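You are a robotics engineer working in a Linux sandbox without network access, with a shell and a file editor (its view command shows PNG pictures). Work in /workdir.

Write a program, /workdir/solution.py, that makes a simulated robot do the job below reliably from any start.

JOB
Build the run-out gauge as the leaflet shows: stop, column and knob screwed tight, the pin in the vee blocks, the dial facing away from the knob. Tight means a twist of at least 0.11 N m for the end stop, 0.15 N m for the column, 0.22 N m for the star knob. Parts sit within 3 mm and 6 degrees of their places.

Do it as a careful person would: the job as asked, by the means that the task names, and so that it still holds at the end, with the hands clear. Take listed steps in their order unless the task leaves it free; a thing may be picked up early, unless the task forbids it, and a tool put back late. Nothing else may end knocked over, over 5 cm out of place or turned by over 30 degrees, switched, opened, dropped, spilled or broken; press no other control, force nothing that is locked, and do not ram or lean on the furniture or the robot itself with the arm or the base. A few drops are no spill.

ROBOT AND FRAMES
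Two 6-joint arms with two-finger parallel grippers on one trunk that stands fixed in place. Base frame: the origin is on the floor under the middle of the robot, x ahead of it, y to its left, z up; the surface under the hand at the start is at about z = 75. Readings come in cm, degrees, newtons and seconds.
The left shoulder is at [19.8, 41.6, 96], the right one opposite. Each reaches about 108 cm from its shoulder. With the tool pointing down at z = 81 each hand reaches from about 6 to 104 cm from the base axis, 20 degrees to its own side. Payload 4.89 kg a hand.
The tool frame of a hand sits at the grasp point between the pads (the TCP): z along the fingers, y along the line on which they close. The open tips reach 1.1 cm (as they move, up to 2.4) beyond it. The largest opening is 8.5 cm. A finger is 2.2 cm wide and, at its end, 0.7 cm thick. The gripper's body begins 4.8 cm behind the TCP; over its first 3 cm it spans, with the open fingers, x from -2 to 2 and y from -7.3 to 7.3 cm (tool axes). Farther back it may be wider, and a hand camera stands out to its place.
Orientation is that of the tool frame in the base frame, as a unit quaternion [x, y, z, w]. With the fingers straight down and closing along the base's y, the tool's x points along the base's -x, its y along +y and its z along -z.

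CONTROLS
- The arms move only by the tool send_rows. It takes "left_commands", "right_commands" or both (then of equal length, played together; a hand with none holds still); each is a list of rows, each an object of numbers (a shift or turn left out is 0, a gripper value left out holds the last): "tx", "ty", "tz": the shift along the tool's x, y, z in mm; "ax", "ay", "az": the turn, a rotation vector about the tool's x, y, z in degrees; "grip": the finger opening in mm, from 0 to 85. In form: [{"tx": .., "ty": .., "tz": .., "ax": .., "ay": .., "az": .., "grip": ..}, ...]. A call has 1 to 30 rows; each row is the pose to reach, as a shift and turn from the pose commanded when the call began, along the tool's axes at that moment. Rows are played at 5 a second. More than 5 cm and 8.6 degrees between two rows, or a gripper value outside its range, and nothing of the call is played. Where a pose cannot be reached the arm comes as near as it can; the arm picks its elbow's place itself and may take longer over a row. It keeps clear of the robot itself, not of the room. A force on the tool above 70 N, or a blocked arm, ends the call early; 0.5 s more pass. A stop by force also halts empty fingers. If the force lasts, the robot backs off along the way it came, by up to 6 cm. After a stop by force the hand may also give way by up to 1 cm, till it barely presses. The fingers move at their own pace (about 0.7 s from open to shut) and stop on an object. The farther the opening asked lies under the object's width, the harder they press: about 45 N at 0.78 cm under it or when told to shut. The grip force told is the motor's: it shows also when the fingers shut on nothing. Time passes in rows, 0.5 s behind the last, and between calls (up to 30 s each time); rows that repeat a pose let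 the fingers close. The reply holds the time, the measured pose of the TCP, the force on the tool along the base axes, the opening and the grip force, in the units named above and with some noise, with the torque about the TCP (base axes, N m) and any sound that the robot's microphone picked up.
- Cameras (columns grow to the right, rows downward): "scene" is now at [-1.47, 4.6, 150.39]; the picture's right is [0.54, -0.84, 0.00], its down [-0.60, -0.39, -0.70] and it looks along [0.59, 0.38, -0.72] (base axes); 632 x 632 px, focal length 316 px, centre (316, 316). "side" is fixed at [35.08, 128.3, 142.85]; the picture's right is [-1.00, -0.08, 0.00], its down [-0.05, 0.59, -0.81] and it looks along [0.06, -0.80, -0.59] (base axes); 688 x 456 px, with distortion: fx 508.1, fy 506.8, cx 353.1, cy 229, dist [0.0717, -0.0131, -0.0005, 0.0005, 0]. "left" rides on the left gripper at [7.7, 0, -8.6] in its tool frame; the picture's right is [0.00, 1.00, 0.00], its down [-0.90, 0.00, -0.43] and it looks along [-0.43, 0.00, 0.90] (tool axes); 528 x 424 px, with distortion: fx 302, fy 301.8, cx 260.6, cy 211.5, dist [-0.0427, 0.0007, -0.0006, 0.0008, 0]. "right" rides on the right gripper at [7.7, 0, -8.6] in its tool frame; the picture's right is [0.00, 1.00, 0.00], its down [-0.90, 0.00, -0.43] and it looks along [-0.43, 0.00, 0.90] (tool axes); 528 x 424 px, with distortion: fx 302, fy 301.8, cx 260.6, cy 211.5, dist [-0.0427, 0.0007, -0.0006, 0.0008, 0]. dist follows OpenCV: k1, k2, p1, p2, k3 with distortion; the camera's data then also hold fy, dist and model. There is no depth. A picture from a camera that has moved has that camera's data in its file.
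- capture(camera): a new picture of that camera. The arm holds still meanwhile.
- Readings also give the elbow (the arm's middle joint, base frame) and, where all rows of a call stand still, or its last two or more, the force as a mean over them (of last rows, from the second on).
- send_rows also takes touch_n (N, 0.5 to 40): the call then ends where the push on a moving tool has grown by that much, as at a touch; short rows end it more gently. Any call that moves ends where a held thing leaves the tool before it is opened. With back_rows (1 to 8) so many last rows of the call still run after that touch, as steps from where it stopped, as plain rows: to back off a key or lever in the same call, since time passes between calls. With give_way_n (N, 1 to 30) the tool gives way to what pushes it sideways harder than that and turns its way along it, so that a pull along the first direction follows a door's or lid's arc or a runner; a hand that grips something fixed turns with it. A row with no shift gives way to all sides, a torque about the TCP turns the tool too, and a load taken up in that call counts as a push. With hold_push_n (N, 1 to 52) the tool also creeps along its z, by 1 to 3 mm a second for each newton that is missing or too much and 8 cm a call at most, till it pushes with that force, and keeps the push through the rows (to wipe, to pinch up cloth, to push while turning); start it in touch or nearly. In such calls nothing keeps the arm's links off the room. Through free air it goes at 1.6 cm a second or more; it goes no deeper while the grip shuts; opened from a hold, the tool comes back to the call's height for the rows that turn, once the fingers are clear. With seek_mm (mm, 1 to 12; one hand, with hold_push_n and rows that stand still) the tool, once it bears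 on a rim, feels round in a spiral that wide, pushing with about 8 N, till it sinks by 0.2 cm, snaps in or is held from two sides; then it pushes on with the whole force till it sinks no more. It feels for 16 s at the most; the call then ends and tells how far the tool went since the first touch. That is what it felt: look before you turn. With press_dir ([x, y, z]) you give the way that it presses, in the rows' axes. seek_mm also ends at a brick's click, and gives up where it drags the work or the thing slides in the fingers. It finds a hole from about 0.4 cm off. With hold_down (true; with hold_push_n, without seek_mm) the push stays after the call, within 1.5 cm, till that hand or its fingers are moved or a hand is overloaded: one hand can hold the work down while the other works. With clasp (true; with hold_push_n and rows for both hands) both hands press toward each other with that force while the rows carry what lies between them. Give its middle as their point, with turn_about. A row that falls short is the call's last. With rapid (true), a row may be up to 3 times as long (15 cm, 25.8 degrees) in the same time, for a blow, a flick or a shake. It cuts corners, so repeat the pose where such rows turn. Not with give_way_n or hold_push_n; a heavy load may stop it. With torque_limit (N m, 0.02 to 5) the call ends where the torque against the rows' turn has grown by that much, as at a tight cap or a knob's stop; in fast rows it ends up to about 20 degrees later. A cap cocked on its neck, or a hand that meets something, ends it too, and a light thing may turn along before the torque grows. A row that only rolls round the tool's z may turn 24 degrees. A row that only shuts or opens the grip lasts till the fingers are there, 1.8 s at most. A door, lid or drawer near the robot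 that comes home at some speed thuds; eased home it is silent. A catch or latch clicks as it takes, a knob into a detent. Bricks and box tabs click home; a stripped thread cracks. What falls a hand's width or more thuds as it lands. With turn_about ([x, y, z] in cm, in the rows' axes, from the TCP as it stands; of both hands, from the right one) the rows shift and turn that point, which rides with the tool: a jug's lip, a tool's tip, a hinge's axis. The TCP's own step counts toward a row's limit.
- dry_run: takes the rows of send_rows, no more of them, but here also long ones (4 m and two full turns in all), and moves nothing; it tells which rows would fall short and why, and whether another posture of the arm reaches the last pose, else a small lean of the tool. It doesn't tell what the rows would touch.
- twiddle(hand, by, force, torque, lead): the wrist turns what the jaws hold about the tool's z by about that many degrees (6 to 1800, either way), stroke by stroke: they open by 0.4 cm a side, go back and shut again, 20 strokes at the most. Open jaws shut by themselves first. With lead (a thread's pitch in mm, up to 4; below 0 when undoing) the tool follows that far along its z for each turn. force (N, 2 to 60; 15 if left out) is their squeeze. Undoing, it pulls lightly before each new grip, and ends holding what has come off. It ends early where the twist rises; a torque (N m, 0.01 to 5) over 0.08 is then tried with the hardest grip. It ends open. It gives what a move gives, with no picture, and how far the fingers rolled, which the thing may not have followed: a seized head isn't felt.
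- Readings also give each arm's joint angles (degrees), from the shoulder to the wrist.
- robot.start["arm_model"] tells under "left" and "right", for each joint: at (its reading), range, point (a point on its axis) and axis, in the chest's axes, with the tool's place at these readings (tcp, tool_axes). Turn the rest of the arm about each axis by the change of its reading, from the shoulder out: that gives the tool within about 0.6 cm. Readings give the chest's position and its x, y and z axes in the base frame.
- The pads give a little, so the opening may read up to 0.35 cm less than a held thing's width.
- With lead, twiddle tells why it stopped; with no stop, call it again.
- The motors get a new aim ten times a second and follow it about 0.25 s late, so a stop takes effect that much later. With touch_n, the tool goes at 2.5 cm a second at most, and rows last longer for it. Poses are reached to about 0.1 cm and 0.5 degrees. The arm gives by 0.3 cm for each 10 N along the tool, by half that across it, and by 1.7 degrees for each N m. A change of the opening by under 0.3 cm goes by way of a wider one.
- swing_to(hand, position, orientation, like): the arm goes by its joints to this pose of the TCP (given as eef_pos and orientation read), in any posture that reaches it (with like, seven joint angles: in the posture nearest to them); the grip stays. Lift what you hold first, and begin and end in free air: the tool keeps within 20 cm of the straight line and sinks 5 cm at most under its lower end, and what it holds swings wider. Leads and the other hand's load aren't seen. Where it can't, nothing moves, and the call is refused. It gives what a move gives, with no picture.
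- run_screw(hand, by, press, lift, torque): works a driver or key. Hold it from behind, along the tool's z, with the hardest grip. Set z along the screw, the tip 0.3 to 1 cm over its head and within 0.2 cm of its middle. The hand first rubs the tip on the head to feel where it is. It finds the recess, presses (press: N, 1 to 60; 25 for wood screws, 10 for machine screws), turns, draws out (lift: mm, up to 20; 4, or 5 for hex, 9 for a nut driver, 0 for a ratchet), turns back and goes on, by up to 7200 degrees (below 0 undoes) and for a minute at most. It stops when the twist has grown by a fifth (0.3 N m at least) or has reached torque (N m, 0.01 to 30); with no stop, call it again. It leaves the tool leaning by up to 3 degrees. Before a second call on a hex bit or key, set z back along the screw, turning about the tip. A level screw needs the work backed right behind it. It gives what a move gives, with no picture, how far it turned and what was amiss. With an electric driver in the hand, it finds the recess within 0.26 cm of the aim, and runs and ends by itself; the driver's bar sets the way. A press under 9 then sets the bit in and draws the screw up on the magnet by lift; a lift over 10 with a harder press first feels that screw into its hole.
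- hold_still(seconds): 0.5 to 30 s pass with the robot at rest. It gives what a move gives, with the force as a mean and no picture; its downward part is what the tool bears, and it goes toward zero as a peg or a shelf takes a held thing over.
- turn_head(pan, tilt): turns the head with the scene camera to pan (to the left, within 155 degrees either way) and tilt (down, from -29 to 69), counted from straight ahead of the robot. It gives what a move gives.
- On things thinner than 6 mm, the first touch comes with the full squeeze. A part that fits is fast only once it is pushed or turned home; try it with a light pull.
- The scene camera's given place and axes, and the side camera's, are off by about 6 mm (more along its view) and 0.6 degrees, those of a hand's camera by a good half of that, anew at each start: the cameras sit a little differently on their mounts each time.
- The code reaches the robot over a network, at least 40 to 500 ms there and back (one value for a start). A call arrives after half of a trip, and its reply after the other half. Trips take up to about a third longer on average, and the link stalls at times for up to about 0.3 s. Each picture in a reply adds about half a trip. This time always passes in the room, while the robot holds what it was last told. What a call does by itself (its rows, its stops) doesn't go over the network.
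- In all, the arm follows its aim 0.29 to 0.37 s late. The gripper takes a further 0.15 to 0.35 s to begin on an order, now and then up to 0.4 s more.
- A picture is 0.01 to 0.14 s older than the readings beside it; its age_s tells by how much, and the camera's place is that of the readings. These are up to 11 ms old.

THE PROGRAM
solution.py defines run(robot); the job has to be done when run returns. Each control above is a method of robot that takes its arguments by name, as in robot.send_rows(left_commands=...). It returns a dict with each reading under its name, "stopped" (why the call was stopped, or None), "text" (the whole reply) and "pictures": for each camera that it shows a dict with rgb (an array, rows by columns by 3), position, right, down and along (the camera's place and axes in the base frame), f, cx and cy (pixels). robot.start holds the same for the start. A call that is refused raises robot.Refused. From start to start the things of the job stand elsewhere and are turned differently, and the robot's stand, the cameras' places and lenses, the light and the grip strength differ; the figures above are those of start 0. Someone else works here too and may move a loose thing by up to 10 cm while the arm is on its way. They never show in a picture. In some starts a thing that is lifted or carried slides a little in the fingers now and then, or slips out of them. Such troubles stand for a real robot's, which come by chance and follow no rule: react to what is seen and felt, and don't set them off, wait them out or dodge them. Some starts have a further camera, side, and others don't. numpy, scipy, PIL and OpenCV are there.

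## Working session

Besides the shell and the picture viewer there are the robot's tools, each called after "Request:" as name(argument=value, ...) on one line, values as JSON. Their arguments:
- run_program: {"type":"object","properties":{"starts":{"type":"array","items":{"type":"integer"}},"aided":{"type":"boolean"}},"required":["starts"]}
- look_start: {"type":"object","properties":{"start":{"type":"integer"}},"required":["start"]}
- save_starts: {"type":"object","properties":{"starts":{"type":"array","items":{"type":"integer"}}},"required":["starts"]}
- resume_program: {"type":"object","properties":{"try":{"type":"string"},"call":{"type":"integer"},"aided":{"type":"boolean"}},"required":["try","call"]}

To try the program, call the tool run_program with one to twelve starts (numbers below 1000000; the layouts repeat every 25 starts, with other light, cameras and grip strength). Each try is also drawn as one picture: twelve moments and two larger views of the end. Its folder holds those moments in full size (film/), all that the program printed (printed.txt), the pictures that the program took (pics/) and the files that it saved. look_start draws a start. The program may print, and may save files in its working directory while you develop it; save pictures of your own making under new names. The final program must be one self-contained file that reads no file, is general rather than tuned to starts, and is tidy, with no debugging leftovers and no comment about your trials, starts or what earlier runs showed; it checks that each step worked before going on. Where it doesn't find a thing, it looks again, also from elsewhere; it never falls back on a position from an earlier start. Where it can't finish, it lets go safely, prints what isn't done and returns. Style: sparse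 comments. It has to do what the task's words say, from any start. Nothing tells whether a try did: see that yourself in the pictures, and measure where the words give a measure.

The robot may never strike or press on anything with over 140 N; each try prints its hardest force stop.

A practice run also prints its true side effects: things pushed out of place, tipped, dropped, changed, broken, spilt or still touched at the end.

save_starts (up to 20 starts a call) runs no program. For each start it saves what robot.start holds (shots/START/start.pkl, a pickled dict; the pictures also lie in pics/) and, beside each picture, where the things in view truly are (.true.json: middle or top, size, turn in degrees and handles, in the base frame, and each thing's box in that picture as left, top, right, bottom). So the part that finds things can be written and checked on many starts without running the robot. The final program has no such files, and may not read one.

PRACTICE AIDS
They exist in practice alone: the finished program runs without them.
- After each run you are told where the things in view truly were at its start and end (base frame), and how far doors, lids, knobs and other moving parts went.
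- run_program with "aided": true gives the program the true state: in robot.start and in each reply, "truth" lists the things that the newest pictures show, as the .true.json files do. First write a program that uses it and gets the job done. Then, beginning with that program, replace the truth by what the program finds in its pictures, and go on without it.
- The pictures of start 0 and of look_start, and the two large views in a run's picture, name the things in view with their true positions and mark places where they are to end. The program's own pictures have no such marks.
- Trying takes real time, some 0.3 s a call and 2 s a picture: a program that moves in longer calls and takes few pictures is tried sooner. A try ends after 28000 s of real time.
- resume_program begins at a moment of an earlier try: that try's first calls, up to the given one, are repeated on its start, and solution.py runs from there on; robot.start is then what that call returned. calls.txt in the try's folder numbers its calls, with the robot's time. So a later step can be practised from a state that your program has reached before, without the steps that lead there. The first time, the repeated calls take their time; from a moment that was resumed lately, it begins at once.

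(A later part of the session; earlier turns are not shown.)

```bash
cd /workdir; cat src/p2*.py; cat src/p4*.py
```

```text
# ---------------------------------------------------------------- seeing

BINS = 8


class Shape(Solid):
    """A solid with the edges that a camera can see: outlines, creases and marks (loop, normal of its face)."""

    def __init__(self, pieces, marks=(), pitch=.2, painted=None):
        super().__init__(pieces)
        edges = [(a, b, n, n, True) for loop, n in marks for a, b in zip(loop, np.roll(loop, -1, 0))]
        marked = len(edges)
        for hull in self.hulls:
            normals = hull.equations[:, :3]
            for i, (triangle, neighbours) in enumerate(zip(hull.simplices, hull.neighbors)):
                for k, j in enumerate(neighbours):
                    bend = normals[i] @ normals[j]
                    if j > i and bend < .9999:
                        edges.append((*hull.points[np.delete(triangle, k)], normals[i], normals[j], bend < .55))
        rows = []
        for k, (a, b, n1, n2, sharp) in enumerate(edges):
            length = norm(b - a)
            n = max(1, round(length / pitch))
            rows += [np.r_[a + (b - a) * (i + .5) / n, (b - a) / length, n1, n2, sharp, k < marked, length / n / pitch]
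                     for i in range(n)]
        rows = np.array(rows)
        self.points, self.tangents, self.face1, self.face2 = np.split(rows[:, :12], 4, 1)
        self.sharp, self.marked = rows[:, 12] > 0, rows[:, 13] > 0
        self.weights = np.minimum(rows[:, 14], 1.5) * np.where(self.marked, 1.5, 1)
        self.cloud = self.surface(.4 if self.radius < 8 else .6 if self.radius < 15 else 1.2)
        inner = np.vstack([p.mean(0) + .65 * (Solid([p]).surface(self.radius / 6) - p.mean(0)) for p in painted or pieces])
        self.inner = inner[np.random.default_rng(0).permutation(len(inner))[:24]]
        self.seen_from = {}

    def edges(self, eye):
        sight = eye - self.points
        front1, front2 = (self.face1 * sight).sum(1) > 0, (self.face2 * sight).sum(1) > 0
        i = np.flatnonzero((front1 ^ front2) | (self.sharp & front1))
        return i[~self.hides(self.points[i], eye)]

    def shares(self, i, eye):
        """The weights of edge samples, the less the more they are foreshortened."""
        return self.weights[i] * norm(np.cross(self.tangents[i], unit(eye - self.points[i])), axis=1)

    def sketch(self, eye, count=64):
        """An even sample of the edges and points just outside the outline, kept for like lines of sight."""
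        key = tuple(np.round(unit(eye - self.centre) * 9))
        if key not in self.seen_from:
            i = self.edges(eye)
            total = np.cumsum(self.shares(i, eye))
            i = i[np.searchsorted(total, (np.arange(count) + .5) / count * total[-1])]
            sight, out = unit(self.points[i] - eye), self.face1[i] + self.face2[i]
            beside = self.points[i] + .6 * unit(out - sight * (out * sight).sum(1, keepdims=True))
            self.seen_from[key] = i, beside[~self.hides(beside + 30 * sight, eye, -.2)][::2]
        return self.seen_from[key]


def printed(brightness, window=np.ones((15, 15))):
    paper, ink = cv2.dilate(brightness, window), cv2.erode(brightness, window)
    return ramp(paper, -.1, .15) * ramp(paper - ink, .15, .35)


Placed = namedtuple('Placed', 'shape pose')
TINTS = {
    'table': lambda r, g, b: ramp(np.hypot(r - g, b - g), .09, .05) * ramp(g, -1.1, -.8),
    'green': lambda r, g, b: (.6 + .4 * ramp(g - b, .02, .05)) * ramp(g - r, -.05, -.01),
    'print': lambda r, g, b: printed(g) * ramp(g, -.4, 0),
    'wood': lambda r, g, b: ramp(r - b, .25, .5) * ramp(r - g, .1, .2),
    'yellow': lambda r, g, b: ramp(g - b - 1.2 * (r - g), .1, .3) * ramp(r - g, 0, .1),
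    'blue': lambda r, g, b: ramp(b - r, .2, .6),
    'red': lambda r, g, b: ramp(r - g, .4, .8),
    'black': lambda r, g, b: ramp(np.maximum(r, b), -.15, -.55),
    'steel': lambda r, g, b: ramp(abs(r - b), .6, .4) * ramp(g, -1.3, -.9),
}


class View:
    """A picture freed of lens distortion. Colours are taken relative to the table's."""

    def __init__(self, picture, tool=None, gap=None, mount=np.eye(4), links=()):
        self.tool = tool
        self.K = np.array([[picture['f'], 0, picture['cx'] - .5],
                           [0, picture.get('fy', picture['f']), picture['cy'] - .5], [0, 0, 1]])
        self.height, self.width = picture['rgb'].shape[:2]
        maps = cv2.initUndistortRectifyMap(self.K, np.array(picture.get('dist', np.zeros(5)), float), None, self.K,
                                           (self.width, self.height), cv2.CV_32FC1)
        rgb = cv2.remap(picture['rgb'].astype(np.float32), *maps, cv2.INTER_CUBIC, borderMode=cv2.BORDER_REPLICATE)
        self.rgb = cv2.GaussianBlur(rgb, (0, 0), .7).clip(0, 255)
        self.given = frame(picture['position'], np.c_[picture['right'], picture['down'], picture['along']])
        self.remount(mount)
        self.free = np.zeros((self.height, self.width), np.uint8)
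        self.free[3:-3, 3:-3] = 1
        if tool is not None:
            self.free[-14:] = 0
            for piece in finger_pieces(gap):
                piece[:, 2] = np.maximum(piece[:, 2], -8)
                outline = cv2.convexHull(self.project(apply(tool, piece)).clip(-900, 1500).astype(np.int32))
                cv2.fillConvexPoly(self.free, outline, 0)
                cv2.polylines(self.free, [outline], True, 0, 16 if (mount == np.eye(4)).all() else 3)
        for point in links:
            depth = (point - self.eye) @ self.pose[:3, 2]
            if depth > .6 * norm(point - self.eye):
                centre = self.project(point).clip(-3000, 3000).astype(int).tolist()
                cv2.circle(self.free, centre, int(8 * self.K[0, 0] * norm(point - self.eye) / depth ** 2), 0, -1)
        self.table = np.median(self.rgb[self.free > 0], axis=0)
        self.cache = {}

    def remount(self, mount):
        self.mount, self.pose = mount, self.given @ mount
        self.eye, self.matrix = self.pose[:3, 3], self.pose[:3, :3] @ self.K.T

    def project(self, points):
        h = (points - self.eye) @ self.matrix
        return h[..., :2] / np.maximum(h[..., 2:], .5)

    def pixel(self, uv):
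        u, v = (uv + .5).astype(np.int32).T
        return (v.clip(0, self.height - 1) * self.width + u.clip(0, self.width - 1)).T

    def scale(self, point):
        return self.K[0, 0] / max((point - self.eye) @ self.pose[:3, 2], 5)

    def depths(self, things):
        """For each pixel, how far one can see past the fingers and these things."""
        depth = np.where(self.free > 0, np.float32(1e3), np.float32(-1e3))
        for thing in things:
            eye, rays = apply(inv(thing.pose), self.eye), inv(self.matrix) @ thing.pose[:3, :3]
            if (apply(thing.pose, thing.shape.centre) - self.eye) @ self.pose[:3, 2] < -thing.shape.radius:
                continue
            for piece, planes in zip(thing.shape.pieces, np.split(thing.shape.planes, thing.shape.first[1:])):
                h = (apply(thing.pose, piece) - self.eye) @ self.matrix
                uv = h[:, :2] / h[:, 2:] if h[:, 2].min() > 1 else np.array([[0, 0], [self.width, self.height]])
                u0, v0 = np.clip(uv.min(0), 0, [self.width, self.height]).astype(int)
                u1, v1 = np.clip(uv.max(0) + 2, 0, [self.width, self.height]).astype(int)
                u, v = np.arange(u0, u1, dtype=np.float32), np.arange(v0, v1, dtype=np.float32)[:, None]
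                enter, leave = np.zeros((v1 - v0, u1 - u0), np.float32), np.float32(1e3)
                for (a, b, c), outside in zip((planes[:, :3] @ rays.T).tolist(), (planes[:, :3] @ eye + planes[:, 3]).tolist()):
                    closing = -(a * u + b * v + c)
                    t = outside / np.maximum(closing, 1e-6) if outside > 0 else outside / np.minimum(closing, -1e-6)
                    enter, leave = (np.maximum(enter, t), leave) if outside > 0 else (enter, np.minimum(leave, t))
                window = depth[v0:v1, u0:u1]
                np.minimum(window, np.where(enter < leave, enter, 1e3), out=window)
        return depth.ravel()

    def shows(self, points, depths):
        return (points - self.eye) @ self.pose[:3, 2] < depths[self.pixel(self.project(points))] + .15

    def balance(self, spots, things=()):
        """Takes the table's colour from these spots on it."""
        points = spots[self.shows(spots, self.depths(things))]
        if len(points) > 20:
            self.table = np.median(self.rgb.reshape(-1, 3)[self.pixel(self.project(points))], axis=0)
            self.cache = {}

    def tint(self, name):
        """For each pixel, how well it suits a colour, in percent."""
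        if name not in self.cache:
            logs = np.log((cv2.GaussianBlur(self.rgb, (0, 0), .8) + 6) / (self.table + 6))
            self.cache[name] = (100 * TINTS[name](*cv2.split(logs))).astype(np.int8).ravel()
        return self.cache[name]

    def response(self, spread):
        """For each edge direction and pixel, how surely such an edge lies within the spread, in percent."""
        spread = min((0, 1, 2, 3, 5, 8), key=lambda s: abs(s - spread))
        if spread not in self.cache:
            rgb = self.rgb / np.float32(self.table.mean())
            gx, gy = cv2.Sobel(rgb, -1, 1, 0, scale=1 / 8), cv2.Sobel(rgb, -1, 0, 1, scale=1 / 8)
            xx, xy, yy = [(a * b).mean(2) for a, b in ((gx, gx), (gx, gy), (gy, gy))]
            size = np.sqrt(xx + yy)
            crest = ramp(size / (cv2.dilate(size, np.ones((3, 3))) + 1e-6), .6, .9) * ramp(size, .008, .05)
            normal = np.arctan2(2 * xy, xx - yy) / 2
            maps = []
            for k in range(BINS):
                edge = crest * ramp(abs(np.cos(normal - k * np.pi / BINS)), .8, .97)
                near = cv2.dilate(edge, cv2.getStructuringElement(cv2.MORPH_ELLIPSE, (2 * spread + 1,) * 2))
                near = cv2.GaussianBlur(near, (0, 0), .5 + .3 * spread)
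                maps.append((100 * near - 60 * cv2.blur(near, (21 + 6 * spread,) * 2)).round().astype(np.int8).ravel())
            self.cache[spread] = np.array(maps)
        return self.cache[spread]

    def trace(self, shape, T, i):
        """Pixels and normals of edge samples."""
        points = apply(T, shape.points[i])
        uv = self.project(points)
        along = unit(self.project(points + .02 * shape.tangents[i] @ T[:3, :3].T) - uv)
        return uv, np.c_[-along[:, 1], along[:, 0]]

    def outline(self, shape, T, depths):
        i = shape.edges(apply(inv(T), self.eye))
        i = i[self.shows(apply(T, shape.points[i]), depths)]
        return (i, *self.trace(shape, T, i))

    def snap(self, uv, normals, reach):
        """Offset and strength of the likeliest edge along each normal."""
        d = np.arange(-reach - 1, reach + 1.01, .5)
        q = (uv[:, None] + normals[:, None] * d[:, None]).astype(np.float32)
        profile = cv2.remap(self.rgb, q[..., 0], q[..., 1], cv2.INTER_LINEAR)
        slope = norm(profile[:, 2:] - profile[:, :-2], axis=2)
        d, middle, rows = d[2:-2], slope[:, 1:-1], np.arange(len(uv))
        peak = (middle >= slope[:, :-2]) & (middle >= slope[:, 2:])
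        j = (peak * np.sqrt(middle) * np.exp(-.85 * (d / reach) ** 2)).argmax(1)
        a, b, c = slope[rows, j], slope[rows, j + 1], slope[rows, j + 2]
        return d[j] + (.25 * (a - c) / np.minimum(a - 2 * b + c, -1e-3)).clip(-.5, .5), peak[rows, j] * ramp(b, 2, 16)

    def roughness(self, T, radius, z):
        """How much the brightness changes along a cylinder about this height, on the side that faces the camera."""
        facing = heading(apply(inv(T), self.eye))
        rim = np.array([rot(Z, facing + a) @ X for a in range(-60, 61, 8)]) * radius
        uv = self.project(apply(T, rim[:, None] + np.outer(z + np.arange(-.35, .36, .07), Z))).astype(np.float32)
        if not self.free.ravel()[self.pixel(uv)].all():
            return np.nan
        shade = np.log(cv2.remap(self.rgb, uv[..., 0], uv[..., 1], cv2.INTER_LINEAR).mean(2) + 25)
        return ((shade[:, 4:] - 2 * shade[:, 2:-2] + shade[:, :-4]) ** 2).mean()

    def contrast(self, shape, T, U):
        """How much darker it is where only pose T puts a shape than where only pose U does, over all such pixels."""
        here, there = (self.depths([Placed(shape, P)]) < 500 for P in (T, U))
        shade, count = np.log(self.rgb.mean(2).ravel() + 10), min((here & ~there).sum(), (there & ~here).sum())
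        return count and count * (shade[there & ~here].mean() - shade[here & ~there].mean())

    def match(self, shape, tint, T, shifts, slack, depths):
        """For each shift of the pose: the share of its edges in view, and how well edges, colour and ground agree."""
        i, beside = shape.sketch(apply(inv(T), self.eye))
        normals = self.trace(shape, T, i)[1]
        bins = np.round(np.arctan2(normals[:, 1], normals[:, 0]) / np.pi * BINS).astype(int) % BINS
        h = ((apply(T, np.r_[shape.points[i], shape.inner, beside]) - self.eye) @ self.matrix).astype(np.float32)
        h = h + (shifts @ self.matrix).astype(np.float32)[:, None]
        pixel = self.pixel(h[..., :2] / np.maximum(h[..., 2:], .5))
        n, m = len(i), len(i) + len(shape.inner)
        seen, ground = h[:, :m, 2] < depths[pixel[:, :m]] + .15, (depths[pixel[:, m:]] > 500) & (T[2, 3] < TABLE + 5)
        edges = self.response(slack * self.scale(T[:3, 3]))[bins, pixel[:, :n]] * seen[:, :n] * np.float32(.01)
        mean = edges.sum(1) / (seen[:, :n].sum(1) + 1)
        facing = np.cos((bins[:, None] - np.arange(BINS)) * np.pi / BINS) ** 6
        weakest = ((edges @ facing + mean[:, None]) / (seen[:, :n] @ facing + 1)).min(1)
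        colour = (self.tint(tint)[pixel[:, n:m]] * seen[:, n:]).sum(1) / 100 / (seen[:, n:].sum(1) + .5)
        bare = ((self.tint('table')[pixel[:, m:]] * ground).sum(1) / 100 + 3) / (ground.sum(1) + 3)
        share = seen[:, :n].mean(1)
        return share, ((mean + weakest) / 2).clip(0) * ramp(colour, -.1, .6) * ramp(bare, -.1, .75) * ramp(share, -1.5, .9)


def rate(sights, shape, tint, T, shifts=np.zeros((1, 3)), slack=.05, least_seen=.45):
    """How well a shape at this pose, and at its shifts, explains the views; sights are (view, depths)."""
    total, weight = np.zeros(len(shifts)), np.zeros(len(shifts))
    centre = apply(T, shape.centre)
    for view, depths in sights:
        uv, scale = view.project(centre), view.scale(centre)
        if (abs(uv - view.K[:2, 2]) < view.K[:2, 2] + (shape.radius + 3) * scale).all():
            share, score = view.match(shape, tint, T, shifts, slack, depths)
            share = share ** 2 * min(1, scale * shape.radius / 16)
            total, weight = total + share * score, weight + share
    return total / np.maximum(weight, least_seen)


def exposure(sights, shape, T):
    """The largest share of a shape's edges that one of the views would show."""
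    return max((view.match(shape, 'table', T, np.zeros((1, 3)), .05, depths)[0][0] for view, depths in sights), default=0)


def promising(sights, shape, tint, rest, spots):
    """The spots over which the views show the right colour, with edges all round."""
    middle = spots + apply(rest, shape.centre) * Z
    votes, shown = np.zeros(len(spots)), np.zeros(len(spots))
    for view, depths in sights:
        seen = view.shows(middle, depths)
        if seen.any():
            size = int(np.clip(view.scale(middle[seen].mean(0)) * min(shape.radius, 3), 3, 41))
            likely = cv2.blur(ramp(view.tint(tint), 40, 70).reshape(view.height, -1).astype(np.float32), (size, size))
            if shape.radius < 8:
                for edges in view.response(1).reshape(BINS // 2, 2, view.height, -1) > 40:
                    likely *= cv2.dilate(edges.any(0).astype(np.uint8), np.ones((2 * size + 3,) * 2))
            votes += seen * ramp(likely.ravel()[view.pixel(view.project(middle))], .1, .3)
            shown += seen
    return spots[votes > .6 * shown]


def scan(sights, shape, tint, rests, spots, step, keep):
    """The best few poses among these rest poses, centred over these spots."""
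    tiles, found = np.unique(spots[:, :2] // max(5, step * 12), axis=0, return_inverse=True)[1].ravel(), []
    for k in np.unique(tiles):
        tile = spots[tiles == k]
        centre = tile.mean(0)
        clearest = sorted(sights, key=lambda s: -s[0].shows(tile + Z, s[1]).mean() * s[0].scale(centre))[:3]
        for rest in rests:
            T = shifted(rest, centre - apply(rest, shape.centre) * [1, 1, 0])
            scores = rate(clearest if shape.radius < 8 else sights, shape, tint, T, tile - centre, step * .6)
            found.append((scores.max(), shifted(T, tile[scores.argmax()] - centre)))
    best = []
    for score, T in sorted(found, key=lambda f: -f[0]):
        if score > .05 and len(best) < keep and all(distance(T, B) > 3 * step or turn_between(T, B) > 40 for B in best):
            best.append(T)
    return best


def fit(scene, sigma, reaches=(6, 4, 3, 2, 2)):
    """Least-squares match of edges. scene(x) lists (view, depths, shape, pose); sigma bounds each unknown."""
    sigma = np.array(sigma, float)
    x = np.zeros(len(sigma))
    for reach in reaches:
        samples = []
        for k, (view, depths, shape, T) in enumerate(scene(x)):
            i, uv, normals = view.outline(shape, T, depths)
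            if len(i):
                offset, strength = view.snap(uv, normals, reach)
                samples.append((k, i, uv + normals * offset[:, None], normals, strength * shape.shares(i, apply(inv(T), view.eye))))
        if not samples:
            break

        def misfit(x):
            items = scene(x)
            return np.concatenate([((items[k][0].project(apply(items[k][3], items[k][2].points[i])) - edge) * normals).sum(1)
                                   for k, i, edge, normals, _ in samples])

        strength, start = np.concatenate([s[4] for s in samples]), misfit(x)
        J = np.array([(misfit(x + e * 1e-3) - start) / 1e-3 for e in np.eye(len(x))]).T
        change = 0 * x
        for k in range(6):
            w = strength / (1 + ((start + J @ change) / max(.5, reach * .6 ** (k + 1))) ** 2)
            change = np.linalg.solve(J.T @ (J * w[:, None]) + np.diag(sigma ** -2), -J.T @ (w * start) - x / sigma ** 2)
        x = x + change
    return x


def refine(sights, shape, T, reaches=(4, 3, 2, 2), sigma=(1, 1, 10)):
    """The pose shifted and turned on its support, to suit the views."""
    centre = apply(T, shape.centre)

    def moved(x):
        return about(centre, slide(*x)) @ T

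    return moved(fit(lambda x: [(view, depths, shape, moved(x)) for view, depths in sights], sigma, reaches))


def sharpen(sights, shape, tint, T, step, swing):
    """The best of a fine grid of poses round this one, refined."""
    centre, shifts = apply(T, shape.centre), disc((0, 0), step, step / 4.01) * [1, 1, 0]
    poses = [about(centre, spin(a)) @ T for a in np.linspace(-swing, swing, 7 if swing else 1)]
    scores = np.array([rate(sights, shape, tint, P, shifts, step / 6) for P in poses])
    k, j = np.unravel_index(scores.argmax(), scores.shape)
    return refine(sights, shape, shifted(poses[k], shifts[j]), (3, 2, 2))


def search(sights, shape, tint, rests, spots, step, keep=6):
    """Likely poses as (score, pose)."""
    swing = .8 * turn_between(*rests[:2]) if len(rests) > 1 else 0
    poses = [sharpen(sights, shape, tint, T, step, swing) for T in scan(sights, shape, tint, rests, spots, step, keep)]
    return [(rate(sights, shape, tint, T)[0], T) for T in poses]


def propped(sights, shape, tint, T, support):
    """Likely poses near this one, as (score, pose), for a thing that leans with its lowest point at this height."""
    def ranked(T, turns, reach):
        found, shifts = [], disc((0, 0), reach, reach / 4.01) * [1, 1, 0]
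        for P in [about(apply(T, shape.centre), turn) @ T for turn in turns]:
            P = raised(P, support - shape.lowest(P))
            scores = rate(sights, shape, tint, P, shifts, reach / 6)
            found.append((scores.max(), shifted(P, shifts[scores.argmax()])))
        return [P for _, P in sorted(found, key=lambda f: -f[0])]

    def leans(step, count):
        return [spin(k * step, axis) for k in range(count + 1) for axis in circle(1, 0, n=6 * k or 1)]

    def polished(T):
        T = ranked(T, [spin(a, T[:3, 2]) for a in range(0, 360, 6)], .5)[0]
        T = ranked(T, leans(4, 2), .4)[0]
        centre = frame(apply(T, shape.centre))
        x = fit(lambda x: [(*sight, shape, centre @ nudge(x) @ inv(centre) @ T) for sight in sights], [.3, .3, .1, 4, 4, 4], (3, 2, 2))
        return centre @ nudge(x) @ inv(centre) @ T

    return [(rate(sights, shape, tint, P)[0], P) for P in map(polished, ranked(T, leans(11, 4), 1.4)[:4])]


def table_edge(sights, origin, outward, distances):
    """The nearest long straight edge at the table's height, as (normal, offset), or None."""
    lines = []
    for turn in range(-21, 22):
        normal = rot(Z, turn) @ outward
        along = np.cross(Z, normal)
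        points = origin + distances[:, None, None] * normal + np.arange(-33, 34, 1.5)[:, None] * along
        total, count = 0, 12
        for view, depths in sights:
            uv = view.project(points)
            du, dv = np.moveaxis(view.project(points + .1 * along) - uv, -1, 0)
            bins = np.round(np.arctan2(du, -dv) / np.pi * BINS).astype(int) % BINS
            seen = view.shows(points, depths)
            total = total + (view.response(2)[bins, view.pixel(uv)] * seen).sum(1) / 100
            count = count + seen.sum(1)
        lines += [(score, d, normal) for score, d in zip(total / count, distances)]
    best = max(line[0] for line in lines)
    if best < .2:
        return None
    nearest = min(d for score, d, _ in lines if score > .7 * best)
    _, d, normal = max((line for line in lines if line[1] < nearest + 1), key=lambda line: line[0])
    return normal, origin @ normal + d


# ---------------------------------------------------------------- one arm

class Rig:
    """The robot and its latest readings."""

    def __init__(self, robot):
        self.robot, self.now = robot, robot.start

    def call(self, control, **arguments):
        try:
            reply = getattr(self.robot, control)(**arguments)
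        except self.robot.Refused as refusal:
            raise Trouble(f'{control} was refused: {refusal}')
        if 'left_eef_pos' in reply:
            self.now = reply
        return reply

    def picture(self, camera):
        self.call('hold_still', seconds=.5)
        return self.call('capture', camera=camera)['pictures'][camera]


class Hand:
    def __init__(self, rig, side):
        self.rig, self.side, self.root = rig, side, root_of(side)
        self.mount = np.eye(4)
        self.calibrated = self.parked = False
        self.part = self.grip = self.grasp = None
        self.unreached = []

    def reading(self, name):
        return np.array(self.rig.now[f'{self.side}_{name}'])

    @property
    def pose(self):
        return frame(self.reading('eef_pos'), Rotation.from_quat(self.reading('orientation')).as_matrix())

    @property
    def gap(self):
        return float(self.reading('finger_gap'))

    def holds(self, grip):
        return -.4 < self.gap - grip.width < .3

    def failed_near(self, T):
        return any(distance(T, P) < 9 and turn_between(T, P) < 25 for P in self.unreached)

    def strain(self, T):
        return strain(self.side, T) + 15 * self.failed_near(T)

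    def send(self, rows, **options):
        self.parked = False
        return self.rig.call('send_rows', **{f'{self.side}_commands': rows}, **options)['stopped']

    def follow(self, poses, opening=None, **options):
        """Plays the poses as rows and tells why the arm stopped early, if it did."""
        start, rows = self.pose, []
        for k, T in enumerate(poses):
            step = inv(start) @ T
            row = dict(zip(('tx', 'ty', 'tz', 'ax', 'ay', 'az'), np.r_[step[:3, 3] * 10, rotvec(step[:3, :3])].tolist()))
            rows.append(row if opening is None else dict(row, grip=float(opening * 10)))
            if len(rows) == 30 or turn_between(start, T) > 165 or k == len(poses) - 1:
                stopped = self.send(rows, **options)
                if stopped:
                    return stopped
                start, rows = T, []
        return None

    def line(self, goal, step=1.5, **options):
        return self.follow(straight(self.pose, goal, step), **options)

    def settle(self, goal, tolerance=.04):
        for _ in range(5):
            error = self.pose[:3, 3] - goal[:3, 3]
            if norm(error * [1, 1, .6]) < tolerance and turn_between(self.pose, goal) < .4:
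                break
            stopped = self.follow(straight(self.pose, goal, .8) + [goal])
            if stopped:
                raise Trouble(stopped)

    def set_opening(self, opening):
        self.send([{'grip': float(np.clip(opening, 0, OPEN) * 10)}] * 2)

    def look(self):
        picture = self.rig.picture(self.side)
        q, limbs = joints(self.side, self.pose), []
        if q is not None:
            links = np.r_[[self.root - 18 * Z, self.root], posture(self.side, q)[1][:4]]
            limbs = np.vstack([np.linspace(a, b, 9) for a, b in zip(links, links[1:])])
        if self.part:
            self.part.pose = self.pose @ self.grasp
        return View(picture, self.pose, self.gap, self.mount, limbs)
```

```bash
cd /workdir; cat src/p7*.py; sed -n 1,60p src/p3*.py | grep -n "class Thing" ; grep -n "class Thing" -A28 src/p3*.py
```

```text
# ---------------------------------------------------------------- choosing grasps

Plan = namedtuple('Plan', 'hand grip pick target')
SLACKEN, STAND_OFF = 1.0, 7.0


def grasps(part, grips):
    """Each way to take a part where it lies, as (cost, grip, tool pose)."""
    for grip in grips:
        point = apply(part.pose, grip.point)
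        depth = min(grip.depth, point[2] - min(part.shape.lowest(part.pose), point[2] - .4) - .12)
        for axis, tilt in product(grip.axes @ part.pose[:3, :3].T, (0, -15, 15, -30, 30, -45, 45, -60, 60)):
            if abs(axis[2]) < .2:
                z = rot(axis, tilt) @ unit(axis * axis[2] - Z)
                x = np.cross(axis, z)
                # A leaning finger goes in corner first.
                inset = depth / (abs(x[2]) + abs(z[2]))
                aside = np.sign(x[2]) * (1.1 - inset) * (tilt != 0)
                T = frame(point + aside * x + (inset - tip_reach(grip.width)) * z, np.c_[x, axis, z])
                yield grip.cost + (4.5 if depth < .3 else 1.5) * (tilt != 0) + 1.5 * (x[2] < -.1), grip, T


def pinches(part):
    """Grips across any stretch of a part, or of its top alone, where the sides don't taper: good enough to drag it."""
    for turn, (layer, depth, cost) in product(range(0, 180, 15), ((np.inf, .6, 0), (.15, 1.1, 2), (.15, .6, 4))):
        to_part = inv(part.pose) @ spin(turn)
        cloud = apply(inv(to_part), part.shape.cloud)
        cloud = cloud[cloud[:, 2] > cloud[:, 2].max() - layer]
        for x in np.linspace(cloud[:, 0].min() + .4, cloud[:, 0].max() - .4, 5):
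            halves = [cloud[abs(cloud[:, 0] - x - side) < .55] for side in (-.55, .55)]
            if all(map(len, halves)):
                stretch, taper = np.vstack(halves), np.ptp([np.ptp(half[:, 1]) for half in halves])
                (_, y, z), width = (stretch.min(0) + stretch.max(0)) / 2, np.ptp(stretch[:, 1])
                if width < 5.5 and taper < .8:
                    yield Grip(apply(to_part, [x, y, z]), np.outer([1, -1], to_part[:3, 1]), width, depth, cost + 2 * width + 5 * taper)


def stand_off(part, tool):
    """Where the hand looks from, with its fingertips over the part's top."""
    top = apply(part.pose, part.shape.corners)[:, 2].max()
    return raised(backed(tool, STAND_OFF), max(0, top + 4.5 - backed(tool, STAND_OFF)[2, 3]))


def stands_at(hand, pose):
    return distance(hand.pose, pose) < 1.5 and turn_between(hand.pose, pose) < 20


def bother(hand, part, pick):
    """The cost of getting a hand ready for a grasp, and of trying again where the fingers have met something."""
    snags = sum((distance(pick, T) < 2) * (1 + (turn_between(pick, T) < 20)) for T in part.snags)
    return (2 * hand.parked + 2 * (not hand.calibrated) + 3 * (not stands_at(hand, stand_off(part, pick)))
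            + turn_between(hand.pose, pick) / 100 + 6 * snags)


def crowding(room, least=.05):
    return np.inf if room < least else 3 * max(0, 1 - room) ** 2 + 30 * max(0, .05 - room)


class Planner(Finder):
    def seats(self, part):
        seat = self.seat_of(part)
        return [(turn_between(S, np.eye(4)) / 90 if part.shape is DIAL else 0, seat @ S) for S in part.turns]

    def free_table(self):
        spots = self.table_spots(2.5, 8)
        return spots[spots[:, 2] == TABLE]

    def stopovers(self, part, rests):
        """Free places on the table, within easy reach of the hand that works on the base, as (cost, pose)."""
        spots = self.free_table()
        spots = spots[self.patch.find_simplex(spots[:, :2]) >= 0]
        builder = min(self.hands, key=lambda hand: abs(level_gap(self.base.pose[:3, 3], hand.root) - 55))
        room = cKDTree(self.cloud(part)[:, :2]).query(spots[:, :2])[0] - part.shape.radius
        costs = (4 * ramp(room, 7, 2) + ramp(abs(level_gap(spots, builder.root) - 58), 12, 42) * 12
                 + level_gap(spots, part.pose[:3, 3]) / 25 + np.where(room < 1.5, np.inf, 0))
        chosen = []
        for k in costs.argsort():
            if len(chosen) < 6 and np.isfinite(costs[k]) and all(level_gap(spots[k], spots[j]) > 6 for j in chosen):
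                chosen.append(k)
        rolls = [rest @ spin(a) for rest in rests for a in range(0, 360 if abs(rest[2, 2]) < .5 else 1, part.period or 15)]
        up, options = part.seat[2, :3], []
        for k, T in product(chosen, [spin(a) @ rest for rest in rolls for a in range(0, 360, 30)]):
            # A lying part is stood up most easily with its top pointing a little past the shoulder.
            askew = abs(angle_between(unit((builder.root - spots[k]) * [1, 1, 0]), T[:3, :3] @ up) - 55)
            tried = any(level_gap(P[:3, 3], spots[k]) < 9 and (P[:3, :3] @ up) @ (T[:3, :3] @ up) > .8 for P in part.dead_ends)
            options.append((costs[k] + askew / 12 + 8 * tried, shifted(T, spots[k] - apply(T, part.shape.centre) * [1, 1, 0])))
        return options

    def plan(self, part, grips, targets, entry):
        """The handiest way to take a part to one of the (cost, pose) targets, or None."""
        others, own = self.cloud(part), apply(part.pose, part.shape.cloud)
        everything = np.r_[others, own]
        options = []
        for hand, (cost, grip, pick) in product(self.hands, list(grasps(part, grips))):
            if np.isfinite(cost := cost + hand.strain(pick)):
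                options.append((cost + bother(hand, part, pick), hand, grip, pick))
        best, plan = np.inf, None
        for cost, hand, grip, pick in sorted(options, key=lambda o: o[0]):
            if cost > best:
                break
            opening, start = grip.opening, stand_off(part, pick)
            cost += crowding(min(clearance(hand.side, T, opening, others) for T in straight(start, pick, 2.5) + [start]))
            if cost >= best or gripper(opening).gap_to(apply(inv(pick), own)) < .1:
                continue
            grasp = inv(pick) @ part.pose
            extra, target = self.placing(hand, pick, grip, grasp, targets, entry, others, best - cost)
            if cost + extra < best and (stands_at(hand, start) or self.way(hand, start, opening)):
                best, plan = cost + extra, Plan(hand, grip, pick, target)
        return plan

    def placing(self, hand, pick, grip, grasp, targets, entry, cloud, budget=np.inf):
        """The cost and pose of the best target for a part held this way."""
        roll, options = joints(hand.side, pick)[5], []
        # A part that lies upside down is let go on its side from a little higher up, or the fingers would not fit.
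        play = .7 if (pick @ grasp)[2, 2] < -.9 and not entry else .3
        tools = np.reshape([target for _, target in targets], (-1, 4, 4)) @ inv(grasp)
        lowest = (tools[:, 2, :3] @ gripper(grip.width + SLACKEN).corners.T + tools[:, 2, 3:]).min(1, initial=np.inf)
        for k in np.flatnonzero((tools[:, 2, 2] < -.45) & (abs(tools[:, 2, 1]) < (.6 if entry else .1)) & (lowest + play > TABLE)):
            (cost, target), tool = targets[k], tools[k]
            if np.isfinite(cost := cost + hand.strain(tool)):
                options.append((cost + abs(joints(hand.side, tool)[5] - roll) / 200, target, tool))
        best = np.inf, None
        for cost, target, tool in sorted(options, key=lambda o: o[0]):
            if cost > min(best[0], budget):
                break
            poses = raised(tool, play), raised(tool, entry + 2.5), backed(tool, STAND_OFF / 2), backed(tool, STAND_OFF)
            cost += crowding(min(clearance(hand.side, T, grip.width + SLACKEN, cloud) for T in poses))
            if cost < best[0]:
                best = cost, target
        return best

    def choose(self, part):
        """A plan, and whether it ends at the seat; if not, it ends where the part is easier to take."""
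        plan = not part.leans() and self.plan(part, part.grips, self.seats(part), part.entry)
        if plan:
            return plan, True
        part.dead_ends.append(part.pose)
        grips = [part.foot] if part.foot and part.pose[2, 2] < -.9 else []
        for rest in part.rests:
            plan = self.plan(part, grips + part.grips, self.stopovers(part, [rest]), 0)
            if plan:
                return plan, False
        raise OutOfReach('it cannot be reached')

    def plan_stroke(self, part, picks, strokes):
        """The handiest of these grasps and (cost, motions) strokes for moving a part without lifting it."""
        others, own, options = self.cloud(part), apply(part.pose, part.shape.cloud), []
        for hand, (cost, grip, pick) in product(self.hands, picks):
            if np.isinf(hand.strain(pick)) or gripper(grip.opening).gap_to(apply(inv(pick), own)) < .1:
                continue
            room = min(clearance(hand.side, T, grip.opening, others) for T in (stand_off(part, pick), backed(pick, 2.5), pick))
            cost += bother(hand, part, pick) + crowding(room, -.25)
            for extra, moves in strokes if np.isfinite(cost) else ():
                poses = [move @ pick for move in moves]
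                extra += max(hand.strain(T) for T in poses)
                if np.isfinite(extra) and (abs(np.diff([joints(hand.side, T)[5] for T in poses])) < 90).all():
                    options.append((cost + extra, Plan(hand, grip, pick, moves[-1] @ part.pose), moves))
        best, chosen = np.inf, None
        for cost, (hand, grip, pick, target), moves in sorted(options, key=lambda o: o[0]):
            if cost > best:
                break
            poses, start = [move @ pick for move in moves] + [stand_off(part, moves[-1] @ pick)], stand_off(part, pick)
            cost += crowding(min(clearance(hand.side, T, grip.opening, others) for T in poses), -.25)
            if cost < best and (stands_at(hand, start) or self.way(hand, start, grip.opening)):
                best, chosen = cost, (Plan(hand, grip, pick, target), moves)
        if chosen is None:
            raise Trouble('there is no room to work on it')
        return chosen

    def plan_drag(self, part):
        """A plan to drag a part toward where it is easier to take."""
        centre = apply(part.pose, part.shape.centre)
        cloud, table, pulls = self.cloud(part), self.free_table(), []
        goal = min(self.stopovers(part, part.rests[:1]), key=lambda s: s[0], default=(0, self.base.pose))[1][:3, 3]
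        for way in circle(1, 0, n=12):
            moves = [frame(k * way) for k in range(0, 9, 2)]
            rooms = [part.shape.gap_to(apply(inv(move @ part.pose), cloud)) for move in moves]
            if min(rooms) > min(rooms[0], .6) - .2 and level_gap(table, centre + 8 * way).min() < 3:
                pulls.append((level_gap(centre + 8 * way, goal) / 2 - min(rooms[-1], 3), moves))
        return self.plan_stroke(part, grasps(part, pinches(part)), pulls)


# ---------------------------------------------------------------- building

class Fitter(Planner):
    def build(self):
        self.survey()
        for _ in range(len(self.parts) + 8):
            part = next((part for part in self.parts if not part.fitted), None)
            # The arm closes the way to all that lies under it.
            if (part is None or part.shape is ARM) and not self.review():
                continue
            if part is None:
                return
            self.fit_part(part)

    def review(self):
        """Looks at the gauge from all sides. A part that is not as it should be counts as not fitted."""
        centre = apply(self.base.pose, [0, -1, 6])
        hand = next(hand for hand in self.hands_for(centre) if hand.calibrated)
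        views = [self.look_at(hand, centre, 24, yaw=heading(centre - hand.root) + turn, elevation=45, lean=8, of=self.base)
                 for turn in (-90, -30, 30, 90)]
        views = [view for view in views if view]
        self.move_base(refine(self.sights(views, self.base), BASE, self.base.pose))
        faulty = []
        for part in self.parts:
            if part.fitted and exposure(self.sights(views, part), part.shape, part.pose) > .4:
                pose = self.confirm(part, views, SEEN / 2)
                if pose is not None and part.shape in (ARM, DIAL):
                    part.pose = pose
                if pose is None and not self.captive(part):
                    part.last_seen = part.pose[:3, 3]
                if part.last_seen is not None or (part.shape is DIAL and self.dial_error(part)[2] > 1.3):
                    faulty.append(part)
        for part in faulty:
            print(f'The {part.name} needs another go.')
            part.fitted = False
        return not faulty

    def captive(self, part):
        """Whether a part is clamped under the tightened knob."""
        knob = self.part('star knob')
        return knob.fitted and level_gap(part.seat[:3, 3], knob.seat[:3, 3]) < 1.5

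    def fit_part(self, part):
        for _ in range(12):
            try:
                if (part.pose is None or part.last_seen is not None) and not self.recover(part):
                    break
                if not self.on_seat(part):
                    self.bring(part)
                if self.on_seat(part):
                    self.finish(part)
                    part.fitted = True
                    print(f'The {part.name} is in place.')
                    return
            except Trouble as trouble:
                print(f'With the {part.name}: {trouble}.')
                self.let_go()
                if part.pose is not None and not self.on_seat(part):
                    part.last_seen = part.pose[:3, 3]
        else:
            raise Trouble(f'the {part.name} could not be fitted')
        raise Trouble(f'the {part.name} could not be found')

    def on_seat(self, part):
        """Whether a part is in its place, but for being screwed down or turned."""
        seat, centre = self.seat_of(part), part.shape.centre
        offset = apply(part.pose, centre) - apply(seat, centre)
        tolerance = 16 if part.shape in (PIN, DIAL) else 10 if len(part.turns) > 2 else 4
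        return (norm(offset[:2]) < (.9 if part.mate else .3) and abs(offset[2]) < .3 + (part.thread.start if part.thread else 0)
                and min(turn_between(part.pose, seat @ S) for S in part.turns) < tolerance)

    def bring(self, part):
        try:
            plan, to_seat = self.pick(part)
        except OutOfReach:
            part.empty_spots.append(apply(part.pose, part.shape.centre))
            return self.ease_out(part)
        hand = plan.hand
        if not to_seat:
            return self.set_down(hand, plan.target)
        self.insert(hand, inv(self.seat_of(part)) @ plan.target)
        part.pose = self.settled(part, hand.pose @ hand.grasp)
        if not (part.thread and self.on_axis(hand, part)):
            self.release(hand, part.pose)

    def settled(self, part, pose):
        """How a part that has gone into its place at this pose comes to rest."""
        seat = self.seat_of(part)
        rest = min((seat @ S for S in part.turns), key=lambda T: turn_between(T, pose))
< truncated lines 274-302 >
...s.append(part.last_seen)
        raise Trouble(reason)

    def reach(self, part, plan):
        hand = plan.hand
        if hand.line(backed(plan.pick, .5), .5, touch_n=8):
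            part.snags.append(plan.pick)
            hand.line(stand_off(part, plan.pick))
            raise Trouble('the fingers met something')
        hand.settle(plan.pick, .06)

    def take(self, part, plan):
        hand = plan.hand
        self.reach(part, plan)
        hand.set_opening(0)
        if not hand.holds(plan.grip):
            empty = hand.gap < .3
            hand.set_opening(plan.grip.opening + .6)
            hand.line(stand_off(part, plan.pick))
            if empty:
                self.miss(part, 'the fingers shut on nothing')
            raise Trouble('the grasp failed')
        grasp = inv(hand.pose) @ part.pose
        hand.part, hand.grip, hand.grasp = part, plan.grip, shifted(grasp, -apply(grasp, plan.grip.point) * Y)

    def pick(self, part):
        plan, to_seat = self.approach(part, self.choose)
        self.take(part, plan)
        cloud, start = self.cloud(part), plan.hand.pose
        lifts = [raised(start, h) for h in np.arange(2, 9, .5) if in_range(joints(plan.hand.side, raised(start, h)))]
        clear = [T for T in lifts if part.shape.gap_to(apply(inv(T @ plan.hand.grasp), cloud)) > 1.5]
        stopped = plan.hand.line((clear or lifts[-1:] or [backed(start, 4)])[0], .6)
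        if stopped:
            raise Trouble(stopped)
        return plan, to_seat

    def check_load(self, hand, view):
        """Measures how the part sits in the fingers now: it may have sagged, and the round dial may have rolled."""
        part, tool = hand.part, view.tool
        if not hand.holds(hand.grip):
            raise Trouble('it is no longer held right')
        sights, point, down = self.sights([view], part), hand.grip.point, -tool[2, :3]

        def score(grasp):
            return rate(sights, part.shape, part.tint, tool @ grasp)[0]

        def fitted(start):
            def slid(x):
                return about(apply(start, point), nudge([x[0], 0, x[1], 0, x[2], 0])) @ start

            return slid(fit(lambda x: [(*sights[0], part.shape, tool @ slid(x))], [.04, .1, 1], (5, 3, 2, 2)))

        def adopt(grasps, gain):
            best = max(grasps, key=lambda G: score(G) - .05 * distance(G, hand.grasp))
            if score(best) > score(hand.grasp) + gain:
                hand.grasp = best

        if part.shape is DIAL and hand.grip.width > 4:
            adopt([hand.grasp @ about(point, spin(a)) for a in range(360)], .03)
        slips = [sag * down for sag in (0, .3, .6, 1)] + [aside * np.cross(down, Y) for aside in (-.5, -.25, .25, .5)]
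        adopt([fitted(shifted(hand.grasp, slip * [1, 0, 1])) for slip in slips], .12)

    def check_base(self, hand, view):
        """Whether the base is still where it was; if not, it is found anew."""
        sights = self.sights([view], self.base)
        if exposure(sights, BASE, self.base.pose) < .3:
            return True
        pose = refine(sights, BASE, self.base.pose, sigma=(.3, .3, 2))
        score, new_score = (rate(sights, BASE, 'green', T, least_seen=.05)[0] for T in (self.base.pose, pose))
        if new_score > score + .08 and (view.pose[2, 2] < -.7 or distance(pose, self.base.pose) > .5):
            self.move_base(pose)
        if max(score, new_score) > SEEN:
            return True
        centre = self.base.pose[:3, 3]
        views = [self.look_at(hand, centre, 32, yaw=heading(centre - hand.root) + turn, lean=14, of=self.base)
                 for turn in (35, -35)]
        if not self.follow_base([view for view in views if view], 12):
            raise Trouble('the base was not found again')
        return False

    def check_mate(self, mate, view):
        """Measures the part that is to take the held one, since the arm can swivel."""
        sights = self.sights([view], mate)
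        poses = refine(sights, mate.shape, mate.pose, sigma=(.05, .05, 1)), sharpen(sights, mate.shape, mate.tint, mate.pose, .6, 0)
        near, far = (rate(sights, mate.shape, mate.tint, T, least_seen=.15)[0] for T in poses)
        mate.pose = poses[1] if far > max(near + .1, LIKELY) else poses[0]

    def insert(self, hand, turn):
        """Takes the held part over its place, checks what may have shifted and lowers it in."""
        part = hand.part
        rest, allowed = (part.thread.start, .3) if part.thread else (0, .7 if part.shape is PIN else .45)

        def goal():
            return raised(self.seat_of(part) @ turn @ inv(hand.grasp), rest)

        for _ in range(3):
            self.go(hand, raised(goal(), part.entry - rest + 2.3))
            view = self.look(hand)
            self.check_load(hand, view)
            if not self.check_base(hand, view):
                continue
            if part.mate:
                self.check_mate(part.mate[0], view)
            if part.shape is PIN:
                self.butt(hand, raised(goal(), part.entry + .4))
            else:
                hand.settle(raised(goal(), part.entry - rest + .4))
            short = self.feel_in(hand, goal()[2, 3], .2 if part.thread else allowed)
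            if -.45 < short < allowed:
                return
            stopped = hand.line(raised(hand.pose, part.entry - rest - short + 1), .4)
            if stopped:
                raise Trouble(stopped)
        raise Trouble('it would not go in')

    def butt(self, hand, pose):
        """Brings the held pin down clear of the end stop and slides it up to that."""
        away = self.base.pose[:3, 0]
        hand.settle(shifted(pose, .35 * away))
        hand.line(shifted(pose, -.35 * away), .04, touch_n=3.5)
        hand.follow([shifted(hand.pose, .08 * away)] * 2)

    def feel_in(self, hand, height, near):
        """Lowers the held part, feeling for the way in where it catches. Returns how far the tool stays over the height."""
        part, push = hand.part, dict(hold_push_n=8, press_dir=(-hand.pose[2, :3]).tolist())
        for _ in range(4):
            self.lower(hand, height - 1.3)
            # Feeling round inside the arm would swivel it, so a plain push comes first there.
            if part.mate and hand.pose[2, 3] - height > near:
                hand.send([{}] * 12, **push)
            before = hand.pose[2, 3] - height
            if before < near:
                return before
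            hand.send([{}] * 3, seek_mm=2 if part.mate and before < part.entry - .6 else 4, **push)
            short = hand.pose[2, 3] - height
            if short < .2 or short > before - .15:
                break
        return short

    def lower(self, hand, height):
        """Goes straight down till something bears, or to this height."""
        hand.line(raised(hand.pose, min(height - hand.pose[2, 3], 0)), .13, touch_n=3.5)
        if not hand.holds(hand.grip):
            raise Trouble('it is no longer held right')

    def set_down(self, hand, target):
        self.go(hand, raised(target @ inv(hand.grasp), 2))
        self.check_load(hand, self.look(hand))
        hand.settle(raised(target @ inv(hand.grasp), .6), .1)
        self.lower(hand, (target @ inv(hand.grasp))[2, 3] - 1.3)
        self.release(hand, target)

    def release(self, hand, target):
        """Opens the fingers, backs off and looks whether the part has stayed."""
        part = hand.part
        part.pose = shifted(target, (hand.pose @ hand.grasp - target)[:3, 3] * [1, 1, 0])
        hand.set_opening(hand.grip.width + SLACKEN)
        hand.part = None
        self.withdraw(hand, part)

    def withdraw(self, hand, part):
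        hand.follow(straight(hand.pose, backed(hand.pose, 2), .5) + straight(backed(hand.pose, 2), stand_off(part, hand.pose), 1.5))
        views = [self.look(hand)]
        if not (self.confirm(part, views) is not None if self.on_seat(part) else self.recognise(part, views, .5)):
            part.last_seen = part.pose[:3, 3]
            raise Trouble('it did not stay where it was put')

    def finish(self, part):
        if part.thread:
            self.screw(part)
        if part.shape is KNOB:
            arm = self.part('gauge arm')
            arm.pose = self.seat_of(arm)
        if part.shape is DIAL:
            self.face_dial(part)

    def on_axis(self, hand, part):
        return (angle_between(hand.pose[:3, 2], -Z) < 1.5
                and level_gap(hand.pose[:3, 3], self.seat_of(part)[:3, 3]) < .15)

    def screw(self, part):
        """Turns a part down till the wrist feels the twist. A weak grip slips first, so the last goes ask less."""
        hand = next((hand for hand in self.hands if hand.part is part), None) or self.grip_from_above(part)
        thread, seat = part.thread, self.seat_of(part)
        hand.part, part.pose = None, raised(seat, thread.start / 2)
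        goes = int(thread.start * 10 / thread.lead / 2.9) + 1
        for torque in [thread.aim] * goes + [1.25 * thread.needed] * 2:
            stopped = self.rig.call('twiddle', hand=hand.side, by=1800, lead=thread.lead, torque=torque)['stopped']
            if stopped:
                break
        tight = 'rose to the torque' in (stopped or '')
        part.pose = seat if tight else part.pose
        hand.set_opening(hand.grip.opening)
        self.withdraw(hand, part)
        if not tight:
            raise Trouble(stopped or 'it did not get tight')

    def grip_from_above(self, part):
        def upright(part):
            part.pose = shifted(part.pose, (self.seat_of(part) - part.pose)[:3, 3] * [1, 1, 0])
            picks = [(cost, grip, pick) for cost, grip, pick in grasps(part, part.grips[:1]) if pick[2, 2] < -.99]
            return self.plan_stroke(part, picks, [(0, [np.eye(4)])])

        plan = self.approach(part, upright)[0]
        self.take(part, plan)
        return plan.hand

    def ease_out(self, part):
        """Drags a part that lies too far off or hemmed in into the open."""
        plan, moves = self.approach(part, self.plan_drag)
        hand = plan.hand
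        self.reach(part, plan)
        hand.set_opening(0)
        hand.line(moves[-1] @ hand.pose, .4, touch_n=12)
        hand.set_opening(plan.grip.opening + 1)
        hand.line(stand_off(part, hand.pose))
        part.pose, part.last_seen = plan.target, plan.target[:3, 3]

    def dial_error(self, dial):
        """The turn and the shift that would put the dial right, and how large they are against what is let pass."""
        seat = self.base.pose @ dial.seat
        turn = wrap(heading(seat[:3, 2]) - heading(dial.pose[:3, 2]))
        shift = (apply(seat, DIAL.centre) - apply(dial.pose, DIAL.centre)) * [1, 1, 0]
        return turn, shift, max(abs(turn) / 2.5, norm(shift) / .14)

    def face_dial(self, dial):
        """Turns the dial in its bush, held by its face and back, till it faces away from the knob over the pin."""
        def turning(dial):
            (turn, shift, _), stem = self.dial_error(dial), apply(dial.pose, DIAL.centre)
            strokes = [(8 / share, [shifted(about(stem, spin(k * turn)), k * shift) for k in np.linspace(0, share, 9)])
                       for share in (1, .5, .25)]
            return self.plan_stroke(dial, grasps(dial, dial.grips[2:]), strokes)

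        for _ in range(8):
            if self.dial_error(dial)[2] < 1:
                bush = dial.mate[0]
                for part in (bush, bush.mate[0]):
                    part.pose = self.base.pose @ part.seat
                return
            plan, moves = self.approach(dial, turning)
            self.take(dial, plan)
            hand = plan.hand
            poses = [move @ hand.pose for move in moves]
            stopped = hand.follow(paced(poses, 1, 4))
            if stopped:
                raise Trouble(stopped)
            hand.settle(shifted(poses[-1], (plan.target - poses[-1] @ hand.grasp)[:3, 3] * [1, 1, 0]), .05)
            self.release(hand, plan.target)
        raise Trouble('it does not face away from the knob')

    def let_go(self):
        """Leaves both hands empty, setting down what they still hold."""
        for hand in self.hands:
            part = hand.part
            if part and hand.gap > .35:
                try:
                    part.pose = hand.pose @ hand.grasp
                    _, target = self.placing(hand, hand.pose, hand.grip, hand.grasp, self.stopovers(part, part.rests), 0, self.cloud(part))
                    if target is not None:
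                        self.set_down(hand, target)
                except Trouble as trouble:
                    print(f'Setting down the {part.name}: {trouble}.')
            if hand.part:
                if hand.gap > .3:
                    hand.line(raised(hand.pose, TABLE - hand.pose[2, 3]), .2, touch_n=4)
                    hand.set_opening(hand.gap + SLACKEN)
                hand.part, part.pose, part.last_seen = None, None, hand.pose[:3, 3]
                hand.line(backed(hand.pose, STAND_OFF))
            if not hand.parked:
                self.way_home(hand)


def run(robot):
    fitter = Fitter(robot)
    for step in (fitter.build, fitter.let_go, fitter.park_both):
        try:
            step()
        except Trouble as trouble:
            print(f'Stopped: {trouble}.')
    left = [part.name for part in fitter.parts if not part.fitted]
    print('Not done: ' + ', '.join(left) if left else 'The gauge is built.')
89:class Thing:
90-    """downs are the sides that it can rest on; it looks alike when turned by period about its z (0: round).
91-
92-    A plain cylinder's ends are told apart by a notch at a height along it. least is the lowest score to trust,
93-    and sway how far the thing may turn once it has been found.
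94-    """
95-
96-    def __init__(self, name, shape, tint, period=360, downs=(-Z,), notch=None, least=SEEN, sway=360):
97-        self.name, self.shape, self.tint = name, shape, tint
98-        self.period, self.notch, self.least, self.sway = period, notch, least, sway
99-        turns = [spin(180, X) if down[2] > 0 else frame(R=aligning(down, -Z)) for down in downs]
100-        self.rests = [raised(T, -shape.lowest(T)) if T[2, 2] < .9 else T for T in turns]
101-        self.pose = self.last_seen = None
102-        self.empty_spots = []
103-
104-    def headings(self, rest):
105-        """A pose in each heading that looks different."""
106-        period = self.period if abs(rest[2, 2]) > .9 else 360
107-        return [spin(a) @ rest for a in np.arange(0, period or 1, np.clip(40 / self.shape.radius, 7, 20))]
108-
109-
110-class Part(Thing):
111-    """seat is its pose on the base, entry how far over that it can first touch, and turns are as good as none.
112-
113-    mate is the part and the hole that take it, home its pose in the parts holder, and foot a grip to turn it over by.
114-    """
115-
116-    def __init__(self, name, shape, tint, seat, entry, grips, turns, thread=None, mate=None, home=None, foot=None, **looks):
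117-        super().__init__(name, shape, tint, **looks)
```

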